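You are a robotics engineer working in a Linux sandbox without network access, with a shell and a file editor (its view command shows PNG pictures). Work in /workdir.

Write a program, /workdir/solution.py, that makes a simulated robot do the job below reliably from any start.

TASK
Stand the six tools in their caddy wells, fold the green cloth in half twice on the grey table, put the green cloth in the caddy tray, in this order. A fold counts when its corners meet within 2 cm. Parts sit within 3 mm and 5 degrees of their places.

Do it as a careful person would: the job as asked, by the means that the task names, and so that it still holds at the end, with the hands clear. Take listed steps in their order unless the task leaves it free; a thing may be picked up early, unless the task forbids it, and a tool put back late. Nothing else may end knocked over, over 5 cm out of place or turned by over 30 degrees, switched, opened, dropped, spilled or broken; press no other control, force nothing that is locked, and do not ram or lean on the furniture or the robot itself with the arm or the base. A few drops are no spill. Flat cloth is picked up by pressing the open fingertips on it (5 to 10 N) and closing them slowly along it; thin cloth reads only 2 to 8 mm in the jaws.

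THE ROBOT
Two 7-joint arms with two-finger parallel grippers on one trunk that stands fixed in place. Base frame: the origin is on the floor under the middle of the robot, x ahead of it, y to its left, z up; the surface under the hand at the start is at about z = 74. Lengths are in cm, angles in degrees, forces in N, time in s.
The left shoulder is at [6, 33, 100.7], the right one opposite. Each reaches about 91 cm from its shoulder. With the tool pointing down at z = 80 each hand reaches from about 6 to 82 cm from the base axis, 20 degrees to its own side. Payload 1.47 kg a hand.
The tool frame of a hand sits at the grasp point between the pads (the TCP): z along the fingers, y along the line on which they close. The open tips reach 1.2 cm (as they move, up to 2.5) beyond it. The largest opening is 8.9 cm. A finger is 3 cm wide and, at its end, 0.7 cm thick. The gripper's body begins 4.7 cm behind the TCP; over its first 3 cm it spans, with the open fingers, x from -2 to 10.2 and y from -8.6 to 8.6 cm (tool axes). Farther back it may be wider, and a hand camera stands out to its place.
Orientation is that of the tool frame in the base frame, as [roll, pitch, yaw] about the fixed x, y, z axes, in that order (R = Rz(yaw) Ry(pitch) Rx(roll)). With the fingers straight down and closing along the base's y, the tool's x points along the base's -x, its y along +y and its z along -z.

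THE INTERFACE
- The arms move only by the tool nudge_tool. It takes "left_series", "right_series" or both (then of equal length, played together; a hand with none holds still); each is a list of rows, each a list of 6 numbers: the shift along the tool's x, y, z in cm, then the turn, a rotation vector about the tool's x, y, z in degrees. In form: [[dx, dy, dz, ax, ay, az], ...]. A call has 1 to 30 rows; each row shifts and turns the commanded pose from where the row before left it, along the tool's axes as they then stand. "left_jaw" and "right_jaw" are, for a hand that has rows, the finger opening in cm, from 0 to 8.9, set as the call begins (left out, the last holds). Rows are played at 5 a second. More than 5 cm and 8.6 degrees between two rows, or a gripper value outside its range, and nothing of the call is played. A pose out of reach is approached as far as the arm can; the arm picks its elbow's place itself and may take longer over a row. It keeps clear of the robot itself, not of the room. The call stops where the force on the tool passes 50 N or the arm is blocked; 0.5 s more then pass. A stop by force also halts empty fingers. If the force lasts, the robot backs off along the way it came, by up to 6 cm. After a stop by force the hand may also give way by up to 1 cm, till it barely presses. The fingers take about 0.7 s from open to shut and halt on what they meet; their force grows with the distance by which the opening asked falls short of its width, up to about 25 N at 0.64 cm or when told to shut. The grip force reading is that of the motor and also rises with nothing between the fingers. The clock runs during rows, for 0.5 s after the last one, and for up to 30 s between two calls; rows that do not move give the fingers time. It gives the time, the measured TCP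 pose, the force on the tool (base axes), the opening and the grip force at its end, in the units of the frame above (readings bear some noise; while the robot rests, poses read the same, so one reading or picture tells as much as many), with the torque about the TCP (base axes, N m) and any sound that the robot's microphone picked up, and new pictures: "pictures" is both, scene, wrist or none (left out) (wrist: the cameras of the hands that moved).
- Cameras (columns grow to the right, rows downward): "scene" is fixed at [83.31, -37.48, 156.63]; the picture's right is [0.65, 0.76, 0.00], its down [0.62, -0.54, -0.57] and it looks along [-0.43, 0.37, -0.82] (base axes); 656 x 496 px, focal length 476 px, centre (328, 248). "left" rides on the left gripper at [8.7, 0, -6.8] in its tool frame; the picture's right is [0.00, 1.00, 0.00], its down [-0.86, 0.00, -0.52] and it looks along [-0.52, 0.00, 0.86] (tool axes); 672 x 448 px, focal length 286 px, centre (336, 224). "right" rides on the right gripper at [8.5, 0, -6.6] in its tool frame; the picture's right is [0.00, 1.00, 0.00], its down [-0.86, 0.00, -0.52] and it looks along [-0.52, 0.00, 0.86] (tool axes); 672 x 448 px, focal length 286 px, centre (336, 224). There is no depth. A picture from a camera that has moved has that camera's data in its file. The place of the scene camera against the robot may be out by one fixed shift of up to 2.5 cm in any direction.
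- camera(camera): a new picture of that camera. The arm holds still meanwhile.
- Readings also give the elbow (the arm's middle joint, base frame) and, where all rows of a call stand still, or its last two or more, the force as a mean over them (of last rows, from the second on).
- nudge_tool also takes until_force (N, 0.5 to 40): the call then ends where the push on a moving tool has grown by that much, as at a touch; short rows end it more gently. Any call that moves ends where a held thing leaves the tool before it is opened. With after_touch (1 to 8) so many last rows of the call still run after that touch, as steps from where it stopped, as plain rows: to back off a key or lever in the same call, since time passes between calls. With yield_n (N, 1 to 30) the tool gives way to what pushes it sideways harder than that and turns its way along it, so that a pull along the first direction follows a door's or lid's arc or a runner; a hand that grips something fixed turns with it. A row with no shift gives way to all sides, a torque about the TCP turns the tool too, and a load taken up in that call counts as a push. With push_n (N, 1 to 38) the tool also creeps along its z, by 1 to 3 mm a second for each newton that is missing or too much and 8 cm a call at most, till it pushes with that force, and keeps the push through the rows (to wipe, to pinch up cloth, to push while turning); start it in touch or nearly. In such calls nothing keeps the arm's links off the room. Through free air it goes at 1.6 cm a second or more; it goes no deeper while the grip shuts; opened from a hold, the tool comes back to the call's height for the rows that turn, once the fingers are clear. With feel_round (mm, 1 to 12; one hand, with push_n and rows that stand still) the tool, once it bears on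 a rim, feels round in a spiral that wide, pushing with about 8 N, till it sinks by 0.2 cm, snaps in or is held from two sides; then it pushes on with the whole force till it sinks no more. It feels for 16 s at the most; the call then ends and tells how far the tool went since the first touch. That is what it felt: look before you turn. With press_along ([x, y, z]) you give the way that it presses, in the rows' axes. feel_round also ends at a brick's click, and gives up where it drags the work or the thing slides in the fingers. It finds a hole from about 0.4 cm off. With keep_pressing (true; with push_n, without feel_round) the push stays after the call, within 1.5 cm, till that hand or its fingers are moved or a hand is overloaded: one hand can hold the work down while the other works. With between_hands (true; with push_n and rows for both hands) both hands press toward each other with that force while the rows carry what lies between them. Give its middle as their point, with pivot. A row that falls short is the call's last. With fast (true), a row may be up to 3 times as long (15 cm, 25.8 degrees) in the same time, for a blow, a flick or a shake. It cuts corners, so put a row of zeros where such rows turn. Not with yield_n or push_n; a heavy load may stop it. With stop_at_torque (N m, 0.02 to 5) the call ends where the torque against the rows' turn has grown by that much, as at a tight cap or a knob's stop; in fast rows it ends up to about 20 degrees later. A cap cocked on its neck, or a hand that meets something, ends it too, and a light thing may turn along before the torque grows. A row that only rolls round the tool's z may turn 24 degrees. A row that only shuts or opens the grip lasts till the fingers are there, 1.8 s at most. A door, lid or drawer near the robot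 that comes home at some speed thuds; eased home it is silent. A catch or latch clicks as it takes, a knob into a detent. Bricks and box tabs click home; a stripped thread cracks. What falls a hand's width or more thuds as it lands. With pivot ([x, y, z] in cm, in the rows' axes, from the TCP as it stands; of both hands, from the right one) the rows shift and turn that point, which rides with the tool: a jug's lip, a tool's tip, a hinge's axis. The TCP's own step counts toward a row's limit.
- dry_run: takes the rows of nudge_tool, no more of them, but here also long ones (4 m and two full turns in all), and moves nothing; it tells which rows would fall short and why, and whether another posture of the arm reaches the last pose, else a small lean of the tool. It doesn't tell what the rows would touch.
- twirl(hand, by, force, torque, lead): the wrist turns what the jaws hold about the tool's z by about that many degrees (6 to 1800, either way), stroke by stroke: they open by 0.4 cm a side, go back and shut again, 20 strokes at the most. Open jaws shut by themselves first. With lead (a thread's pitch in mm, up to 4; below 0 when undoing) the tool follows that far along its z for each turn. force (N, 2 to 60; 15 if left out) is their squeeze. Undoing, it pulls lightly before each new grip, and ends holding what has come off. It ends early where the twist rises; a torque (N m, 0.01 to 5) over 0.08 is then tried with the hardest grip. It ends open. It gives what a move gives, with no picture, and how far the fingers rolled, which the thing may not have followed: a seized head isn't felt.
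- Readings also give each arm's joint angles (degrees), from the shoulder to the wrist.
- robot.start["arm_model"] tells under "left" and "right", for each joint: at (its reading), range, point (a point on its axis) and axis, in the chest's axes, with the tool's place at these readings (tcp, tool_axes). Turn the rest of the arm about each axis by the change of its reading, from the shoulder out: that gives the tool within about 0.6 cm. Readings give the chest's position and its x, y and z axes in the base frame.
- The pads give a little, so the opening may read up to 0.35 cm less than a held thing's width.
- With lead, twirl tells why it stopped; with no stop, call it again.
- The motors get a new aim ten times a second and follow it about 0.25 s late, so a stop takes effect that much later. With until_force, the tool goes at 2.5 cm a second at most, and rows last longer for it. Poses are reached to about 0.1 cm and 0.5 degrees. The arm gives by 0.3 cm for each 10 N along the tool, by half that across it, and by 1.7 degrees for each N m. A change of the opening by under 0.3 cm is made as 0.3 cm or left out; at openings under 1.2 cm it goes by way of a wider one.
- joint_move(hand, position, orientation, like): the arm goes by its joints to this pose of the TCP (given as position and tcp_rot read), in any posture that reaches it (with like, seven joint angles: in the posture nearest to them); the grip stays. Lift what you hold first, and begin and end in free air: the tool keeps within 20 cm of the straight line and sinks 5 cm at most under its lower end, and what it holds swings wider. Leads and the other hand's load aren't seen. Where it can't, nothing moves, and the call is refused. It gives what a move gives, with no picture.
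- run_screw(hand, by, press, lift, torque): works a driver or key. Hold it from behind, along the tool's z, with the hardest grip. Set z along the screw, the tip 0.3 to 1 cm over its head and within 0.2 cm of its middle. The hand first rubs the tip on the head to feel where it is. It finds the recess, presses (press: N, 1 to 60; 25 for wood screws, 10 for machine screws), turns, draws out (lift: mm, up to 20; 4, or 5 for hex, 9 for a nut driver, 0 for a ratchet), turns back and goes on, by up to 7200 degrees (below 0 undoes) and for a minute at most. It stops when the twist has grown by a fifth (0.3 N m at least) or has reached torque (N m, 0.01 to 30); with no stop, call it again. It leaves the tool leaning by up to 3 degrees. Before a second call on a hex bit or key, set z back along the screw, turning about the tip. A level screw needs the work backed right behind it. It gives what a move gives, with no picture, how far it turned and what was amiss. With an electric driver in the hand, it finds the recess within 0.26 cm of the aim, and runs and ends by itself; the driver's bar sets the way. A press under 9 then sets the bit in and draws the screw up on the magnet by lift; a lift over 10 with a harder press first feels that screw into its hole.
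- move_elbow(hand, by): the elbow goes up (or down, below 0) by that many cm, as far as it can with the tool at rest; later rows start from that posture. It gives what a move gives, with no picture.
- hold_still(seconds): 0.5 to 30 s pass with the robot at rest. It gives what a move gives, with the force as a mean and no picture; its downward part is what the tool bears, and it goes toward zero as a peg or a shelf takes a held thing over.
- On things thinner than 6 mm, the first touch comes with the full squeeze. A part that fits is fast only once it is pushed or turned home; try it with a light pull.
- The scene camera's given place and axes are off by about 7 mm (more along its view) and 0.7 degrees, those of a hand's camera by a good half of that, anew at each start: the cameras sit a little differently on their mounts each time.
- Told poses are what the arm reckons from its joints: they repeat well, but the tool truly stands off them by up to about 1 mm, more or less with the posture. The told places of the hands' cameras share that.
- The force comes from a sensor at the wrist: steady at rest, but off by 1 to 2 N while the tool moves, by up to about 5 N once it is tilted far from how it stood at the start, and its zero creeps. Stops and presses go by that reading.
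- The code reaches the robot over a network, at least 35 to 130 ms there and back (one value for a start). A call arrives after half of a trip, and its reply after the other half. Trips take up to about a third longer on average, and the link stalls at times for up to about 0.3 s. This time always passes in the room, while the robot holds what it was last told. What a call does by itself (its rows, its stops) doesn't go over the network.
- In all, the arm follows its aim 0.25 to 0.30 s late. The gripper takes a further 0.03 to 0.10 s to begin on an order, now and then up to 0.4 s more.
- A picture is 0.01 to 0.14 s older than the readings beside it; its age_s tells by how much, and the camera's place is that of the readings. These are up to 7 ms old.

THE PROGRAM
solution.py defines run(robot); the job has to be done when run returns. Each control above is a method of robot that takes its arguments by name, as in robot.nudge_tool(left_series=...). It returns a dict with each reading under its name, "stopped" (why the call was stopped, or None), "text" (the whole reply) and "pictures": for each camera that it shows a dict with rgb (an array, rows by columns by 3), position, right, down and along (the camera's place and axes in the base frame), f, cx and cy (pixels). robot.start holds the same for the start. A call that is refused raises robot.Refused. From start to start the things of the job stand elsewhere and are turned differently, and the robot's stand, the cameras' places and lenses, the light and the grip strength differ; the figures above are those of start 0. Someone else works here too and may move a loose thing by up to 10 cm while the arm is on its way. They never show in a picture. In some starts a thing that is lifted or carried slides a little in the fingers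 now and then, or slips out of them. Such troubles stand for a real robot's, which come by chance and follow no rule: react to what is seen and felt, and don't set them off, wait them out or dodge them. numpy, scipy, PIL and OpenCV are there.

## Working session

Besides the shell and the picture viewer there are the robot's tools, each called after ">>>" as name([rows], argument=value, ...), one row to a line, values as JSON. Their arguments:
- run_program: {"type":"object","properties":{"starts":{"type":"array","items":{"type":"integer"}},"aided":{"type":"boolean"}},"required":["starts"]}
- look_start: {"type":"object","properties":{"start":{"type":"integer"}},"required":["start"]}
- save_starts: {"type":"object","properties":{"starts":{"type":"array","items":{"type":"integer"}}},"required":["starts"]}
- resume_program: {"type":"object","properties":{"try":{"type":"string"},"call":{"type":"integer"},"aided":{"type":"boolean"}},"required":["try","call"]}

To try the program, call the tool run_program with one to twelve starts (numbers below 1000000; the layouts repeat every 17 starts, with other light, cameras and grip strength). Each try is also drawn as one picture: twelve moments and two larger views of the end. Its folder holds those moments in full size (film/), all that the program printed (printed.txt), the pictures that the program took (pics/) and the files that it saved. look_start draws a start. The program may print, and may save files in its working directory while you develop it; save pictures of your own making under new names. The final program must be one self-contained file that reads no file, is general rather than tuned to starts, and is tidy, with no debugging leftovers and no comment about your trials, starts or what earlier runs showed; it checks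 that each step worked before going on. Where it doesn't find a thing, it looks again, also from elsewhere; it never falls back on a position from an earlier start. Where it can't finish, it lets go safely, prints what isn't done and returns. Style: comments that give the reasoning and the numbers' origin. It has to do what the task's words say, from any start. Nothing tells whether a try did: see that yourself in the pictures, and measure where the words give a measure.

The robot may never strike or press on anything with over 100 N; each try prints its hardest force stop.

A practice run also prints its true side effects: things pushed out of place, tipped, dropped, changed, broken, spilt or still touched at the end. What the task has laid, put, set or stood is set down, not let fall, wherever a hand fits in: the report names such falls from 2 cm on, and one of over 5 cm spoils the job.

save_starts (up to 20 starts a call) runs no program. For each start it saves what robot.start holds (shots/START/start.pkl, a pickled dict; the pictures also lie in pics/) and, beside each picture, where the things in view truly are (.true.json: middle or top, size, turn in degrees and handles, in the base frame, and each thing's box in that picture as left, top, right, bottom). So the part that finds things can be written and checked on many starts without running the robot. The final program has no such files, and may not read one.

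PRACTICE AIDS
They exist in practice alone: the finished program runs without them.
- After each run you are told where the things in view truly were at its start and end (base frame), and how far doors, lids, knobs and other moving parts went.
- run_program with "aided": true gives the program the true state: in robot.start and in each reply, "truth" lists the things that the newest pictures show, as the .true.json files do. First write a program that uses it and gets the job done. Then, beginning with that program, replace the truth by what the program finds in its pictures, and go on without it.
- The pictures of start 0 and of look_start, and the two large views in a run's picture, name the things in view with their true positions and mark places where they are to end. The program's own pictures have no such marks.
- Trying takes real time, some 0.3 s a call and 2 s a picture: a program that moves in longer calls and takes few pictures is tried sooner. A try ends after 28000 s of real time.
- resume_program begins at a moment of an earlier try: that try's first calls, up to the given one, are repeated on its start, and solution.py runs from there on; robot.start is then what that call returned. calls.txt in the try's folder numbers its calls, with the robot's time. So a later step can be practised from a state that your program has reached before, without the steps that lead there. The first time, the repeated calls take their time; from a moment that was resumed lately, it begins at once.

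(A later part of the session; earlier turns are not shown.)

```bash
cd /workdir && ls && wc -l src/*.py dev/*.py solution.py && cat src/cloth_do.py
```

```text
dev
pics
runs
shots
solution.py
src
start0
viz
   157 src/caddy.py
   393 src/cloth_do.py
   146 src/cloth_see.py
   224 src/motion.py
   225 src/tool_do.py
   179 src/tool_see.py
   110 src/view.py
   101 src/work.py
    89 dev/base0.py
    11 dev/build.py
    19 dev/corners.py
    16 dev/lib.py
    60 dev/logger.py
    16 dev/m_all.py
    17 dev/m_cloth.py
    44 dev/m_exp.py
     7 dev/m_tools.py
     9 dev/overview.py
    25 dev/p1.py
    14 dev/p2.py
    47 dev/p3.py
   124 dev/p4.py
    58 dev/p5.py
    30 dev/p6.py
    13 dev/sheet.py
    29 dev/show.py
    15 dev/t_cad.py
    22 dev/t_cad2.py
    24 dev/t_col.py
    78 dev/t_geo.py
    25 dev/t_geo2.py
    27 dev/t_hue.py
    19 dev/t_mid.py
    47 dev/t_out.py
    15 dev/t_plan.py
    25 dev/t_shape.py
    25 dev/t_survey.py
    25 dev/t_tool.py
    36 dev/t_tool2.py
    10 dev/t_tool3.py
    12 dev/t_tool4.py
    10 dev/t_tool5.py
    29 dev/t_tool6.py
    38 dev/t_well.py
    31 dev/top.py
  1611 solution.py
  4287 total


# ---------------------------------------------------------------------------
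# Spreading the cloth, folding it and putting it in the tray
#
# Cloth that hangs and is then laid down with a drag lies flat, and its own
# corners trail. So the heap is lifted by two tips and laid, then by the corners
# that trailed, till it's open. It's folded in the same way: lifted by its
# middle line, the halves hang together and their corners trail together.
# ---------------------------------------------------------------------------

AHEAD = np.array([1.0, 0.0])
RIGHT = np.array([0.0, -1.0])
LAY_YAWS = {"left": (10, 170), "right": (-320, -160)}  # the cameras keep off the caddy and off each other
STAND_BY = pose((34, 14), 102, 90)
LAYER = 0.12  # one pinched layer opens the fingers by 0.14 to 0.3 cm, two by about 0.5
STEPS = 30


class ClothWork:
    def __init__(self, place):
        self.place, self.arms = place, place.arms
        self.chance = np.random.default_rng(0)
        self.held = set()
        self.folds, self.fold_way = 0, RIGHT  # the folds made so far, and the way that the last one faces
        self.laid_at = None                   # the x at which the hands last let the spread cloth go
        self.widest, self.luck = 0.0, 0.0
        corners = place.caddy.corners()
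        rim = np.vstack([np.linspace(a, b, 20) for a, b in zip(corners, np.roll(corners, 1, axis=0))])
        self.balls = np.vstack([np.c_[on_level(rim, RIM - 0.5), np.full(len(rim), 0.5)]]
                               + [tool.balls() for tool in place.tools if tool.foot is not None])

        # The cloth is laid to the right of a line that passes the caddy. The left hand goes
        # along that line, leaning over the caddy where its arm is too short.
        self.start = max(place.table.near + 4.5, 26)
        self.line = min(corners[:, 1].min() - 6.5, -14)
        while min(hand_clearance(in_reach("left", pose((x, self.line), TABLE + 1, yaw)), 3, self.balls)
                  for x in self.start + np.arange(0, 36, 2) for yaw in (10, 90, 170)) < 1.5:
            self.line -= 0.5
        self.where = np.array([45.0, self.line - 14])
        log('work area', self.start, self.line)  # DEV

    # Looking

    def look(self):
        """The cloth's outline from straight above, by the right hand's camera; whole, if that can be had."""
        place = self.place
        z = (112.0, 104.0, 98.0)[self.folds]
        elsewhere = [(45, self.line - 20), place.caddy.middle, (62, self.line - 20), (42, self.line - 45)]
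        for attempt in range(6):
            outside = place.caddy.outside(self.where)
            if outside < 6 or self.where[1] > -12:
                place.park("left")
            elif self.arms.pose("left")[1] < STAND_BY[1] - 3:
                place.go(left=place.way_to("left", STAND_BY))
            view = place.look("right", aimed(on_level(self.where, TABLE), z, -180, tilt=18, off=17))
            outline = Outline(view, (TABLE if outside > 0 else FLOOR) + 0.12 * 2 ** self.folds)
            if outline.area > 40:
                self.where = outline.middle
                if outline.whole or attempt >= 2:
                    return outline
                z = min(z + 6, 118)
            elif elsewhere:
                self.where, z = np.array(elsewhere.pop(0)), 114
        raise GiveUp("I can't find the cloth")

    # Taking hold and letting go

    def pinch_pose(self, hand, point, closing, opening, partner=None, level=TABLE):
        """The best pose for a pinch at the point that closes along the heading: its merit, and the pose.

        Out of easy reach the hand leans, but only about the closing line, so that
        both fingers bear on the cloth; they do so with their inner corners then.
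        """
        side = towards(closing + 90)
        side *= np.sign(side @ (point - SHOULDER[hand][:2]))
        options = []
        for turn in (90, -90):
            yaw, room = free_yaw(hand, point, closing + turn)
            for lean in range(0, 26, 2):
                p = pose(point + 1.3 * min(lean / 6, 1) * side, level, yaw, lean * side)
                if reach_left_over(hand, p) > 1:
                    break
            merit = -0.08 * lean - 0.15 * max(40 - room, 0) - 0.004 * abs(yaw - np.clip(yaw, *LAY_YAWS[hand]))
            merit -= 10 * max(0.8 - hand_clearance(p, opening, self.balls), 0)
            merit -= 5 * max(1 - reach_left_over(hand, p), 0) + 5 * max(1 - self.place.table.inside(point), 0)
            if partner is not None:
                # Neither the camera nor the forearm may come near the other hand.
                merit -= 0.4 * max(19 - dist(point - 8 * towards(yaw), partner), 0)
                arm = np.linspace(SHOULDER[hand][:2], point, 20)
                merit -= 0.7 * max(15 - np.linalg.norm(arm - partner, axis=1).min(), 0)
            options.append((merit, p))
        return max(options, key=lambda option: option[0])

    def corner_pose(self, hand, corner, partner):
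        """A pinch just inside a corner, best with its crease nearly along the line that halves the corner.

        A crease across the tip stays in the cloth as a dog-ear, so such a pinch is set deeper.
        """
        options = []
        for turn in (25, -25, 0, 45, -45, 70, -70, 90):
            depth = np.clip(0.6 + 1.9 / np.tan(np.radians(corner.angle / 2)), 2.7 + abs(turn) / 60, 4.3)
            point = corner.point + depth * corner.inward
            merit, p = self.pinch_pose(hand, point, heading(corner.inward) + 90 + turn, 3.5, partner)
            options.append((merit - 1.5 * ((abs(turn) - 20) / 70) ** 2, p))
        return max(options, key=lambda option: option[0])

    def holds(self, hand, layers=1):
        """Whether the fingers have that many layers; empty ones shut further, or don't squeeze."""
        return self.arms.gap(hand) > LAYER * (2 * layers - 1) and self.arms.reading[hand + "_grip_force"] > 1.5

    def pinch(self, poses, before, attempts=((3.5, 6), (4.2, 10)), layers=1):
        """Pinch the cloth at the poses (by hand), if it still lies as the outline `before` shows it.

        Each attempt is an opening and a push.
        """
        place, arms = self.place, self.arms
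        place.go(**{hand: [in_reach(hand, p, 1) for p in place.way_to(hand, at_height(poses[hand], TABLE + 11))]
                    for hand in poses}, jaw=attempts[0][0], rest=1, look=True)
        for hand, p in poses.items():
            log('  same', hand, before.agreement(Outline(place.view(hand), before.z), p[:2]))  # DEV
            if before.agreement(Outline(place.view(hand), before.z), p[:2]) < 0.75:
                raise Setback("the cloth isn't where it was")
        DEV_pinch(self, poses)  # DEV
        for opening, push in attempts:
            over = {hand: at_height(p, p[2] + 2.5) for hand, p in poses.items()}
            arms.move(**over, jaw=opening, step=1.5, until_force=4)
            if any(dist(arms.pose(hand)[:2], p[:2]) > 0.6 or arms.pose(hand)[2] > p[2] + 3 for hand, p in over.items()):
                raise Setback("a hand doesn't get to the cloth")
            arms.move(**{hand: at_height(p, p[2] - 0.5) for hand, p in poses.items()}, step=0.45, until_force=3)
            arms.stay(poses, 2, push_n=push)
            arms.stay(poses, 1, jaw=0, push_n=push)
            self.held |= set(poses)
            log('  GRIP', opening, push, *[arms.gap(hand) for hand in poses])  # DEV
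            missed = {hand: p for hand, p in poses.items() if not self.holds(hand, layers)}
            if missed:
                # Opened on the cloth, the fingers spread out again what they've gathered.
                arms.stay(missed, 1, jaw=opening, push_n=push)
                self.held -= set(missed)
            arms.move(**{hand: at_height(arms.pose(hand), p[2] + 1.5) for hand, p in poses.items()}, step=1)
            poses = missed
            if not missed:
                return
        raise Setback("the fingers missed the cloth")

    def carry(self, **move):
        """A move with the cloth in the fingers."""
        self.place.go(**move)
        if any(self.arms.gap(hand) < 0.09 for hand in self.held):
            raise Setback("the cloth slipped out")

    def release(self, way=np.zeros(2), opening=3.0):
        """Open, draw the fingers off the cloth along `way`, and rise."""
        poses = {hand: self.arms.pose(hand) for hand in self.held}
        if poses:
            self.arms.stay(poses, jaw=opening)
            self.held = set()
            self.arms.move(**{hand: [in_reach(hand, pose(p[:2] + share * way, p[2] + rise, p[3], p[4:]), 1)
                                     for share, rise in ((1, 0.2), (1.5, 4))] for hand, p in poses.items()}, step=1.5)

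    def put_down(self):
        """After a setback: set down what is still held, so that it doesn't fall, and let go."""
        arms, ways = self.arms, {}
        for hand in self.held:
            p = arms.pose(hand)
            if p[2] > TABLE + 4 and arms.gap(hand) > 0.09:
                xy = (self.start + 14, min(p[1], self.line - 3 - 15 * (hand == "right")))
                high = TABLE + 44 if self.place.caddy.outside(p[:2]) < 4 else p[2]
                ways[hand] = [in_reach(hand, pose(*way, p[3])) for way in ((p, high), (xy, high), (xy, TABLE + 2))]
                self.where = np.array(xy)
        if len(ways) == 1 and OTHER[next(iter(ways))] in self.held:
            empty = OTHER[next(iter(ways))]
            arms.move(**{empty: self.place.way_to(empty, PARKED[empty])})
        if ways:
            arms.move(**ways, step=3)
        self.release()

    # Spreading

    def lift_side_by_side(self, x, z, spare):
        """Bring the hands up onto the line across at x, `spare` closer together; returns their yaws."""
        left, right = self.arms.pose("left"), self.arms.pose("right")
        apart, turn = dist(left[:2], right[:2]), wrap(-90 - heading(right[:2] - left[:2]))
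        yaws = [np.clip(p[3] + turn, *LAY_YAWS[hand]) for hand, p in zip(HANDS, (left, right))]
        ways = {"left": [], "right": []}
        for share, rise in ((0, 0.3), (0.25, 0.7), (0.5, 1), (0.75, 1), (1, 1)):
            xy = left[:2] + share * ((x, self.line) - left[:2])
            reach = max(apart - spare, min(apart, 20)) * towards(-90 - (1 - share) * turn)
            for hand, p, yaw, point in zip(HANDS, (left, right), yaws, (xy, xy + reach)):
                ways[hand].append(in_reach(hand, pose(point, p[2] + rise * (z - p[2]), p[3] + share * (yaw - p[3]))))
        self.carry(**ways, step=3, rest=1)
        return yaws

    def stretch_and_lay(self, way):
        """Hang the cloth taut between the hands and lay it away from the robot (way 1) or toward it (-1)."""
        arms = self.arms
        yaws = self.lift_side_by_side(self.start + (4 if way > 0 else 22), TABLE + 35, spare=2)
        wide = arms.pose("right")
        wide[1] = self.line - 44
        arms.move(right=wide, step=0.5, until_force=2)
        apart = dist(arms.pose("left")[:3], arms.pose("right")[:3]) - 0.5
        log('STRETCH', apart, arms.gap('left'), arms.gap('right'), way)  # DEV
        # Held along a side (27 cm apart) it hangs 30 cm deep, held across (38 cm) 22 cm. Then it
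        # will lie as a triangle, and the left hand has to get at its corner again.
        hang = np.interp(apart, (31, 38), (30, 23))
        way = -1 if apart > 33 else way
        first = self.start + (hang + 4) * (way < 0)
        path = [(0, hang + 2), (3, hang - 1), (hang / 2 + 4, hang / 2 - 1), (hang + 1.5, 1.6), (hang + 4, 0.9)]
        ways = {hand: [in_reach(hand, pose((first + way * on, y), TABLE + z, yaw)) for on, z in path]
                for hand, y, yaw in zip(HANDS, (self.line, self.line - apart), yaws)}
        self.carry(**{hand: poses[0] for hand, poses in ways.items()}, step=3, rest=2)
        self.carry(**{hand: poses[1:] for hand, poses in ways.items()}, step=2.5)
        self.release(way * AHEAD)
        self.laid_at = first + way * (hang + 4)
        self.where = np.array([self.laid_at - way * hang / 2, self.line - apart / 2])

    def was_held(self, point):
        return self.laid_at is not None and abs(point[0] - self.laid_at) < 6

    def best_pair(self, outline):
        """The poses at the two tips that promise most, and the way to lay the cloth from them."""
        options = []
        for a, b in itertools.permutations(outline.corners, 2):
            apart = dist(a.point, b.point)
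            if apart > 19 and -140 < heading(b.point - a.point) < 20:
                left_merit, left = self.corner_pose("left", a, b.point)
                right_merit, right = self.corner_pose("right", b, a.point)
                if min(left_merit, right_merit) > -4:
                    # Best are the two ends of one side; a tip that was held last may be only a fold.
                    whole_side = np.exp(-((apart - CLOTH) / 2) ** 2 - (outline.bulge(a, b) / 2) ** 2)
                    merit = left_merit + right_merit + 3 * whole_side + 0.15 * min(apart, 2 * CLOTH - apart)
                    merit -= sum(min(tip.doubt, 3) + self.was_held(tip.point) for tip in (a, b))
                    # Held by a whole side, it's laid the same way up, else that side stays turned over.
                    beyond = (outline.points.mean(axis=0) - a.point) @ across(b.point - a.point) > 0
                    log('  pair', a.point, b.point, np.array([apart, left_merit, right_merit, a.doubt, b.doubt, whole_side, merit]))  # DEV
                    options.append((merit + self.luck * self.chance.normal(), {"left": left, "right": right},
                                    -1 if whole_side > 0.2 and beyond else 1))
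        return max(options, key=lambda option: option[0], default=(0, None, 0))[1:]

    def fetch(self, outline):
        """With the right hand alone, lift the cloth and lay it out to the right from where the left can reach."""
        options = []
        for edge in outline.points[::15]:
            inward = unit(outline.middle - edge)
            point = edge + 3 * inward
            level = self.place.caddy.level(point)
            if outline.covers(point) and all(self.place.caddy.level(point + 3 * way) == level
                                             for way in towards(np.arange(0, 360, 45)).T):
                options.append(self.pinch_pose("right", point, heading(inward) + 90, 4.2, level=level))
        merit, p = max(options, key=lambda option: option[0] + self.chance.normal(), default=(-9, None))
        if merit < -4:
            raise GiveUp("I can't get at the cloth")
        self.pinch({"right": p}, outline)
        start, yaw = np.array([self.start + 6, self.line - 2]), np.clip(p[3], *LAY_YAWS["right"])
        self.carry(right=[in_reach("right", at_height(p, TABLE + 46)), pose(start, TABLE + 46, yaw)], step=3, rest=2)
        self.carry(right=[pose(start, TABLE + 36, yaw), pose(start + 36 * RIGHT, TABLE + 1.5, yaw)], step=3)
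        self.where, self.laid_at = start + 18 * RIGHT, None
        self.release(RIGHT)

    def spread(self, outline):
        """Lay the cloth out once more."""
        # Lays that open it no further may keep the same fold in it, so then the choice is varied.
        self.luck = 0.0 if outline.area > self.widest + 30 else self.luck + 0.3
        self.widest = max(self.widest, outline.area)
        poses, way = self.best_pair(outline)
        if poses is None or self.luck > 1.6 or self.place.caddy.outside(outline.points).min() < -3:
            self.widest = 0.0
            self.fetch(outline)
        else:
            self.pinch(poses, outline)
            self.stretch_and_lay(way)

    def drag(self, outline, shift):
        """Slide the flat cloth over the table by the edge that leads."""
        way = unit(shift)
        edge = outline.points[np.argmin(np.abs(wrap(heading((outline.points - outline.middle).T) - heading(way))))]
        merit, p = self.pinch_pose("right", edge - 2.5 * way, heading(way) + 90, 3.5)
        if merit < -4:
            return self.spread(outline)
        self.pinch({"right": p}, outline)
        self.carry(right=pose(p[:2] + shift + 1.5 * way, TABLE + 0.8, p[3], p[4:]), step=1.5)
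        self.where, self.laid_at = outline.middle + shift, self.laid_at and self.laid_at + shift[0]
        self.release(way)

    # Folding

    def middle_line(self, outline):
        """The middles of the left and right sides, if the cloth lies open.

        Ripples shorten a side, and they lie where it was held: so it's measured from the end that trailed.
        """
        if outline.area < 0.92 * CLOTH ** 2:
            return None
        box, ends = outline.box(RIGHT), []
        log('  square', np.array([heading(box.way), box.length, box.width, box.misfit]), *DEV_square(self, box.middle, box.way))  # DEV
        if max(abs(box.length - CLOTH), abs(box.width - CLOTH)) > 1.3 or box.misfit > 2.5:
            return None
        for side in (-1, 1):
            near, far = (box.edge(1, end, side * (box.length / 2 - 7), 4.5, side * box.length / 2) for end in (-1, 1))
            short = CLOTH - (far - near)
            log('   side', np.array([near, far, short]))  # DEV
            if abs(short) > 2:
                return None
            along = (near + far) / 2 + 0.3
            along += 0.45 * short * sum(end * self.was_held(box.to_base((0, end * box.width / 2))) for end in (-1, 1))
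            ends.append(box.to_base((box.edge(0, side, along, 2.5), along)))
        return ends

    def lay_fold(self, ends, way, yaws):
        """Lay the hanging halves along `way`, so that the hands end at `ends`, and let go.

        They hang 14.5 cm; an 8 cm drag draws both straight, and the lean tips the fold over forward.
        """
        path = ((-22.5, 17.5, 0), (-20.5, 14.5, 0), (-13.5, 11.5, 0), (-2, 1.8, 20), (0, 0.8, 20))
        ways = {hand: [in_reach(hand, pose(xy + on * way, TABLE + z, yaws[hand], -lean * way)) for on, z, lean in path]
                for hand, xy in ends.items()}
        self.carry(**{hand: poses[0] for hand, poses in ways.items()}, step=3, rest=2)
        self.carry(**{hand: poses[1:] for hand, poses in ways.items()}, step=2)
        self.release(2.5 * way, opening=1.5)
        self.where, self.laid_at = np.mean(list(ends.values()), axis=0) - 7 * way, None
        self.folds, self.fold_way = self.folds + 1, way

    def fold_once(self, outline, ends):
        """Both hands lift the middle line by its ends."""
        line = unit(ends[1] - ends[0])
        merits, poses = zip(*(self.pinch_pose(hand, end + 1.3 * inward, heading(line) + 90, 3, other)
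                              for hand, end, other, inward in zip(HANDS, ends, ends[::-1], (line, -line))))
        log('  fold merits', merits)  # DEV
        if min(merits) < -2.5:
            return self.drag(outline, (self.start + 14, self.line) - ends[0])
        self.pinch(dict(zip(HANDS, poses)), outline, ((3, 6), (3.6, 10)))
        apart = dist(self.arms.pose("left")[:2], self.arms.pose("right")[:2]) - 0.2
        x = self.start + 9
        yaws = self.lift_side_by_side(x + 22.5, TABLE + 17.5, spare=0.2)
        self.lay_fold({"left": np.array([x, self.line]), "right": np.array([x, self.line - apart])},
                      -AHEAD, dict(zip(HANDS, yaws)))

    def fold_again(self, outline, box):
        """The doubled cloth is stiff enough to hang square from one pinch in its middle."""
        way = across(box.way)
        p = self.pinch_pose("right", box.middle, heading(way), 5)[1]
        self.pinch({"right": p}, outline, DOUBLE, layers=2)
        self.carry(right=at_height(p, TABLE + 17.5), step=2)
        way *= np.sign(way @ RIGHT)
        self.lay_fold({"right": box.middle + 13 * way}, way, {"right": p[3]})

    def put_in_tray(self, outline, box):
        """Lift the folded cloth by the middle of its last fold and lay it in the tray."""
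        place, caddy = self.place, self.place.caddy
        tray = caddy.to_base(TRAY_MIDDLE)
        grip = self.pinch_pose("right", box.to_base((box.length / 2 - 1.2, 0)), heading(box.way), 4)[1]
        # It's drawn in over a wall, which turns its lower edge back as the table would.
        path = ((-12.5, 19), (-12.5, 15.6), (-6, 13.5), (4.5, 2.6), (6.6, 1.1))
        options = []
        for drawn, turn in itertools.product(caddy.yaw + np.array([0, 90, 180]), (90, -90)):
            yaw, room = free_yaw("right", tray, drawn + turn)
            poses = [in_reach("right", pose(tray + on * towards(drawn), FLOOR + z, yaw)) for on, z in path]
            clearance = min(hand_clearance(p, 2.5, self.balls) for p in poses)
            merit = 3 * min(clearance, 1) + 0.05 * min(room, 60) - 0.1 * max(np.linalg.norm(p[4:]) for p in poses)
            options.append((merit - 0.003 * abs(yaw - grip[3]), poses, towards(drawn)))
        _, poses, way = max(options, key=lambda option: option[0])
        place.park("left")
        self.pinch({"right": grip}, outline, ((4, 6), (5, 10)), layers=2)
        high = CLEAR + CLOTH / 2
        self.carry(right=[at_height(grip, high), in_reach("right", at_height(poses[0], high)), poses[0]],
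                   step=2.5, turn=5, rest=2, look=True)
        self.carry(right=poses[1:], step=1.5, look=True)
        self.release(opening=2.5)
        self.where, self.fold_way = tray, way

    def run(self):
        for _ in range(STEPS):
            try:
                outline = self.look()
                box = outline.box(self.fold_way)
                log('== %s' % ('spread', 'fold1', 'fold2')[self.folds], round(outline.area), *[np.array([box.length, box.width, box.misfit]), DEV_meet(self), self.place.caddy.to_own(box.middle)][:3 * self.folds], self.arms.robot.n)  # DEV
                if self.folds == 2 and self.place.caddy.outside(box.middle) < 0:  # DEV
                    return  # DEV
                if self.folds and (box.misfit > 2.5 or box.length > 18):
                    raise GiveUp('bad fold')  # DEV
                    self.folds = 0
                if self.folds == 2:
                    self.put_in_tray(outline, box)
                elif self.folds == 1:
                    self.fold_again(outline, box)
                elif (ends := self.middle_line(outline)) is not None:
                    self.fold_once(outline, ends)
                else:
                    self.spread(outline)
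            except Setback as setback:
                log('SETBACK', setback)  # DEV
                self.put_down()
        raise GiveUp("the cloth won't lie as it should")
```

```bash
cd /workdir && cat dev/m_all.py dev/logger.py dev/sum.sh dev/build.py && cat src/work.py
```

```text
STEPS = 12
def run(robot):
    global DOUBLE
    place = Workplace(Logged(robot))
    place.find_caddy()
    for hand in ("right", "left"):
        place.calibrate(hand)
    ToolWork(place).run()
    log('TOOLS DONE')
    k = int(abs(place.caddy.middle[0]) * 1000) % 3
    DOUBLE = [[(4.5, 6), (4.5, 15)], [(3, 15), (4.5, 15)], [(4.5, 11), (4.5, 4)]][k] + [(6, 10), (4.5, 25), (6, 25), (7.5, 10)]
    try:
        ClothWork(place).run()
    except (Setback, GiveUp) as e:
        print('END', e)

import time as _time, pickle as _pickle
np.set_printoptions(precision=2, suppress=True, linewidth=200)
_logf = open('log.txt', 'w', buffering=1)
def log(*a): print(*a, file=_logf)
class Logged:
    """development only: logs every call, keeps the pictures"""
    def __init__(s, robot):
        s._r = robot; s.start = robot.start; s.Refused = robot.Refused; s.n = 0; s.tr = robot.start.get('truth', []); s.last = robot.start
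        s.t0 = _time.time()
    def truth(s, name):
        for t in s.tr:
            if t['name'] == name: return t
    def __getattr__(s, name):
        def f(**a):
            t = _time.time()
            r = getattr(s._r, name)(**a)
            s.n += 1
            if 'truth' in r: s.tr = r['truth']
            if 'left_position' in r: s.last = r
            hs = [h for h in ('left', 'right') if h + '_series' in a or a.get('hand') == h]
            o = ' '.join('%s=%s' % (k, v) for k, v in a.items() if not k.endswith('series') and k != 'pictures')
            st = (r.get('stopped') or '')
            st = 'TOUCH' if 'as much as was asked' in st else st[:90]
            log('  #%d %s w%.0f t%s %s %s' % (s.n, name[:5], _time.time() - s.t0, r.get('time_s'), o, st),
                  *['| %s %s %s F%s g%s %s j7 %s' % (h[0], np.round(Arms.pose(type('A', (Arms,), {'reading': r, '__init__': lambda s: None})(), h), 2).tolist(), len(a.get(h + '_series', [])), r.get(h + '_force'), r.get(h + '_finger_gap'), r.get(h + '_grip_force'), r[h + '_joint angles'][6]) for h in hs if h + '_position' in r])
            known = ('left_', 'right_', 'chest', 'time_s', 'left joints', 'right joints', 'stopped in', 'stops so far')
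            for l in r['text'].split('\n'):
                if not l.startswith(known) and l != 'taken': log('      >', l[:260])
            if r.get('pictures'):
                d = {k: v for k, v in s.last.items() if k not in ('pictures', 'text')}
                d['truth'] = s.tr
                d['pictures'] = {c: {**p, 'rgb': cv2.imencode('.png', np.ascontiguousarray(p['rgb'][..., ::-1]))[1]} for c, p in r['pictures'].items()}
                _pickle.dump(d, open('r%03d.pkl' % s.n, 'wb'))
                c = s.truth('green cloth')
                if c: log('      cloth', c.get('own_corners'), c.get('lies_open'), c.get('top_z'))
            return r
        return f
def DEV_truth(s, tool):
    t = s.arms.robot.truth(tool.name)
    return ('T', t['centre'], t['tilt']) if t else ()
def DEV_corners(s):
    t = s.arms.robot.truth('green cloth')
    return np.array(t['own_corners']) if t else None
def DEV_square(s, middle, way):
    c = DEV_corners(s)
    if c is None: return ()
    l = (c[:, :2] - middle) @ np.array([way, across(way)]).T
    return 'in', np.round(np.c_[15.3 - np.abs(l), c[:, 2] - 74.1], 1).tolist()
def DEV_pinch(s, poses):
    c = DEV_corners(s)
    if c is None: return
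    for h, p in poses.items():
        d = np.linalg.norm(c[:, :2] - p[:2], axis=1); k = d.argmin()
        log('  PINCH', h[0], 'ABCD'[k], '%.1f' % d[k], 'closing off diag %.0f' % abs(wrap(p[3] + 90 - heading(p[:2] - c[k, :2]), 180)), 'lean %.0f' % np.linalg.norm(p[4:]))
def DEV_meet(s):
    c = DEV_corners(s)
    if c is None: return ''
    d = np.linalg.norm(c[:, None] - c, axis=2)
    return 'MEET ' + str(np.round(np.sort(d[np.triu_indices(4, 1)]), 1).tolist())
for d in runs/$1_*; do echo "--- $d $(grep 'work area' $d/log.txt | cut -c10-22)"; sed -n '/work area/,$p' $d/log.txt | grep -E '^== (spread|fold|tray)|STRETCH|SETBACK|  square|PINCH|GRIP|   side' | awk '/spread/{printf "\n a%s#%s ",$3,$4;next} /STRETCH/{printf "(%.0f w%s) ",$2,$5;next} /SETBACK/{printf "SB:%s ",substr($0,9,36);next} /PINCH/{if($4<9)printf "%s%s%s/%s°L%s ",$2,$3,$4,$8,$10;next} /GRIP/{printf "[%s/%sN %s %s] ",$2,$3,$4,$5;next} /   side/{printf "short%s ",$NF;next} {gsub(/  +/," ");gsub(/, /,",");printf "\n %s ",$0}'; echo; done | grep -v '^$'
"""build.py main.py [modules..]  -> dev solution;  build.py final -> final"""
import sys
MODS=['motion','view','caddy','tool_see','cloth_see','work','tool_do','cloth_do']
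import os
s=''.join(open(f'src/{n}.py').read() for n in MODS if os.path.exists(f'src/{n}.py'))
if sys.argv[1]=='final':
    s+=open('src/main.py').read()
    s=''.join(l for l in s.splitlines(True) if not l.rstrip().endswith('# DEV'))
else:
    s+=open('dev/logger.py').read()+open(sys.argv[1]).read()
open('solution.py','w').write(s); compile(s,'solution.py','exec'); print(len(s.splitlines()),'lines')


# ---------------------------------------------------------------------------
# The workplace: what is known of the things, and how to look at them
# ---------------------------------------------------------------------------

CLEAR = 88.0  # fingertips at this height pass over the tallest tool (85.2) and any heap of cloth
PARKED = {"left": pose((30, 45), 104, 120), "right": pose((33, -47), 104, -150)}


class Workplace:
    def __init__(self, robot):
        self.arms = Arms(robot)
        self.mount = {hand: np.zeros(6) for hand in HANDS}
        self.table = Table()
        self.caddy = None
        self.tools = the_tools()

    def go(self, **move):
        """A move that is meant to touch nothing."""
        if not self.arms.move(**move):
            raise Setback(self.arms.reading["stopped"])
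        for hand in HANDS:
            if hand in move and dist(self.arms.pose(hand)[:3], np.atleast_2d(move[hand])[-1, :3]) > 2.5:
                raise Setback(f"the {hand} arm doesn't get there")

    def way_to(self, hand, p):
        """The way to a pose: up, over and down."""
        here = self.arms.pose(hand)
        if dist(here[:2], p[:2]) < 1.5 and abs(here[3] - p[3]) < 10:
            return [p]
        return [at_height(here, max(here[2], CLEAR)), at_height(p, max(p[2], CLEAR)), p]

    def park(self, hand):
        if dist(self.arms.pose(hand)[:3], PARKED[hand][:3]) > 3:
            self.go(**{hand: self.way_to(hand, PARKED[hand])})

    def view(self, hand):
        """The picture that the hand's camera took at the end of the last move."""
        view = View(self.arms.reading["pictures"][hand], self.mount[hand])
        view.hide_fingers(self.arms.pose(hand)[:3], self.arms.tool_axes(hand), self.arms.gap(hand))
        return view

    def look(self, hand, p, jaw=OPEN):
        self.go(**{hand: self.way_to(hand, in_reach(hand, p))}, jaw=jaw, rest=1, look=True)
        return self.view(hand)

    def find_caddy(self):
        """Look for the caddy, first where the left hand works best, then round that."""
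        self.park("right")
        for target in ((46, 7), (46, -12), (46, 26), (62, 7), (34, 7), (46, 7)):
            view = self.look("left", aimed((*target, RIM), 109, 180, tilt=14))
            score, caddy = spot_caddy(view)
            log('spot', score, caddy and caddy.place)  # DEV
            if score > 0.42:
                self.caddy = caddy
                self.table.add(view, caddy)
                return
        raise GiveUp("I can't find the caddy")

    def calibrate(self, hand):
        """Find how the camera sits on the hand, from the caddy's edges as seen from all round.

        Its told place is off by more than the 1 mm of play that a tool has in its well.
        """
        for _ in range(4):
            self.park(OTHER[hand])
            wells = on_level(self.caddy.to_base((0, 7)), RIM)
            arm = heading(wells[:2] - SHOULDER[hand][:2])
            views, edges, caddies = [], [], []
            for turn, z, tilt, aside in ((70, 92, 0, 0), (180, 101, 20, 7), (180, 92, 0, -7), (290, 92, 0, 0)):
                yaw = arm + SIDE[hand] * turn
                view = self.look(hand, aimed(wells + on_level(aside * towards(yaw + 90), 0), z, yaw, tilt))
                score, caddy = spot_caddy(view, self.caddy)
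                if score < 0.3:
                    break
                self.table.add(view, caddy)
                caddy, found, _ = trace_caddy(view, caddy, np.zeros(6), 2.0)
                views.append(view), edges.append(found), caddies.append(caddy)
            else:
                caddy, mount, share = fit_caddy(views, edges, caddies[-1], np.zeros(6), 2.0)
                log('calibrated', hand, caddy.place, mount, share, self.table.near, self.table.left)  # DEV
                # Under half of the edges fit if the caddy was moved between the views.
                if share > 0.45:
                    self.caddy, self.mount[hand] = caddy, mount
                    return
            self.find_caddy()
        raise GiveUp("I can't see the caddy's edges well enough")

    def follow_caddy(self, hand, views):
        """Where the views show the caddy, if it's still near its known place."""
        mount, caddy = self.mount[hand], self.caddy
        for _ in range(2):
            traced = [trace_caddy(view, caddy, mount, 0.01) for view in views]
            caddy, _, share = fit_caddy(views, [edges for _, edges, _ in traced], traced[0][0], mount, 0.01)
            score = np.mean([edge_score(view, caddy) for view in views])
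            log('follow', caddy.place, share, score)  # DEV
            if share > 0.4 and score > 0.35:
                return caddy
            caddy = spot_caddy(views[0])[1] or self.caddy
        return None
```

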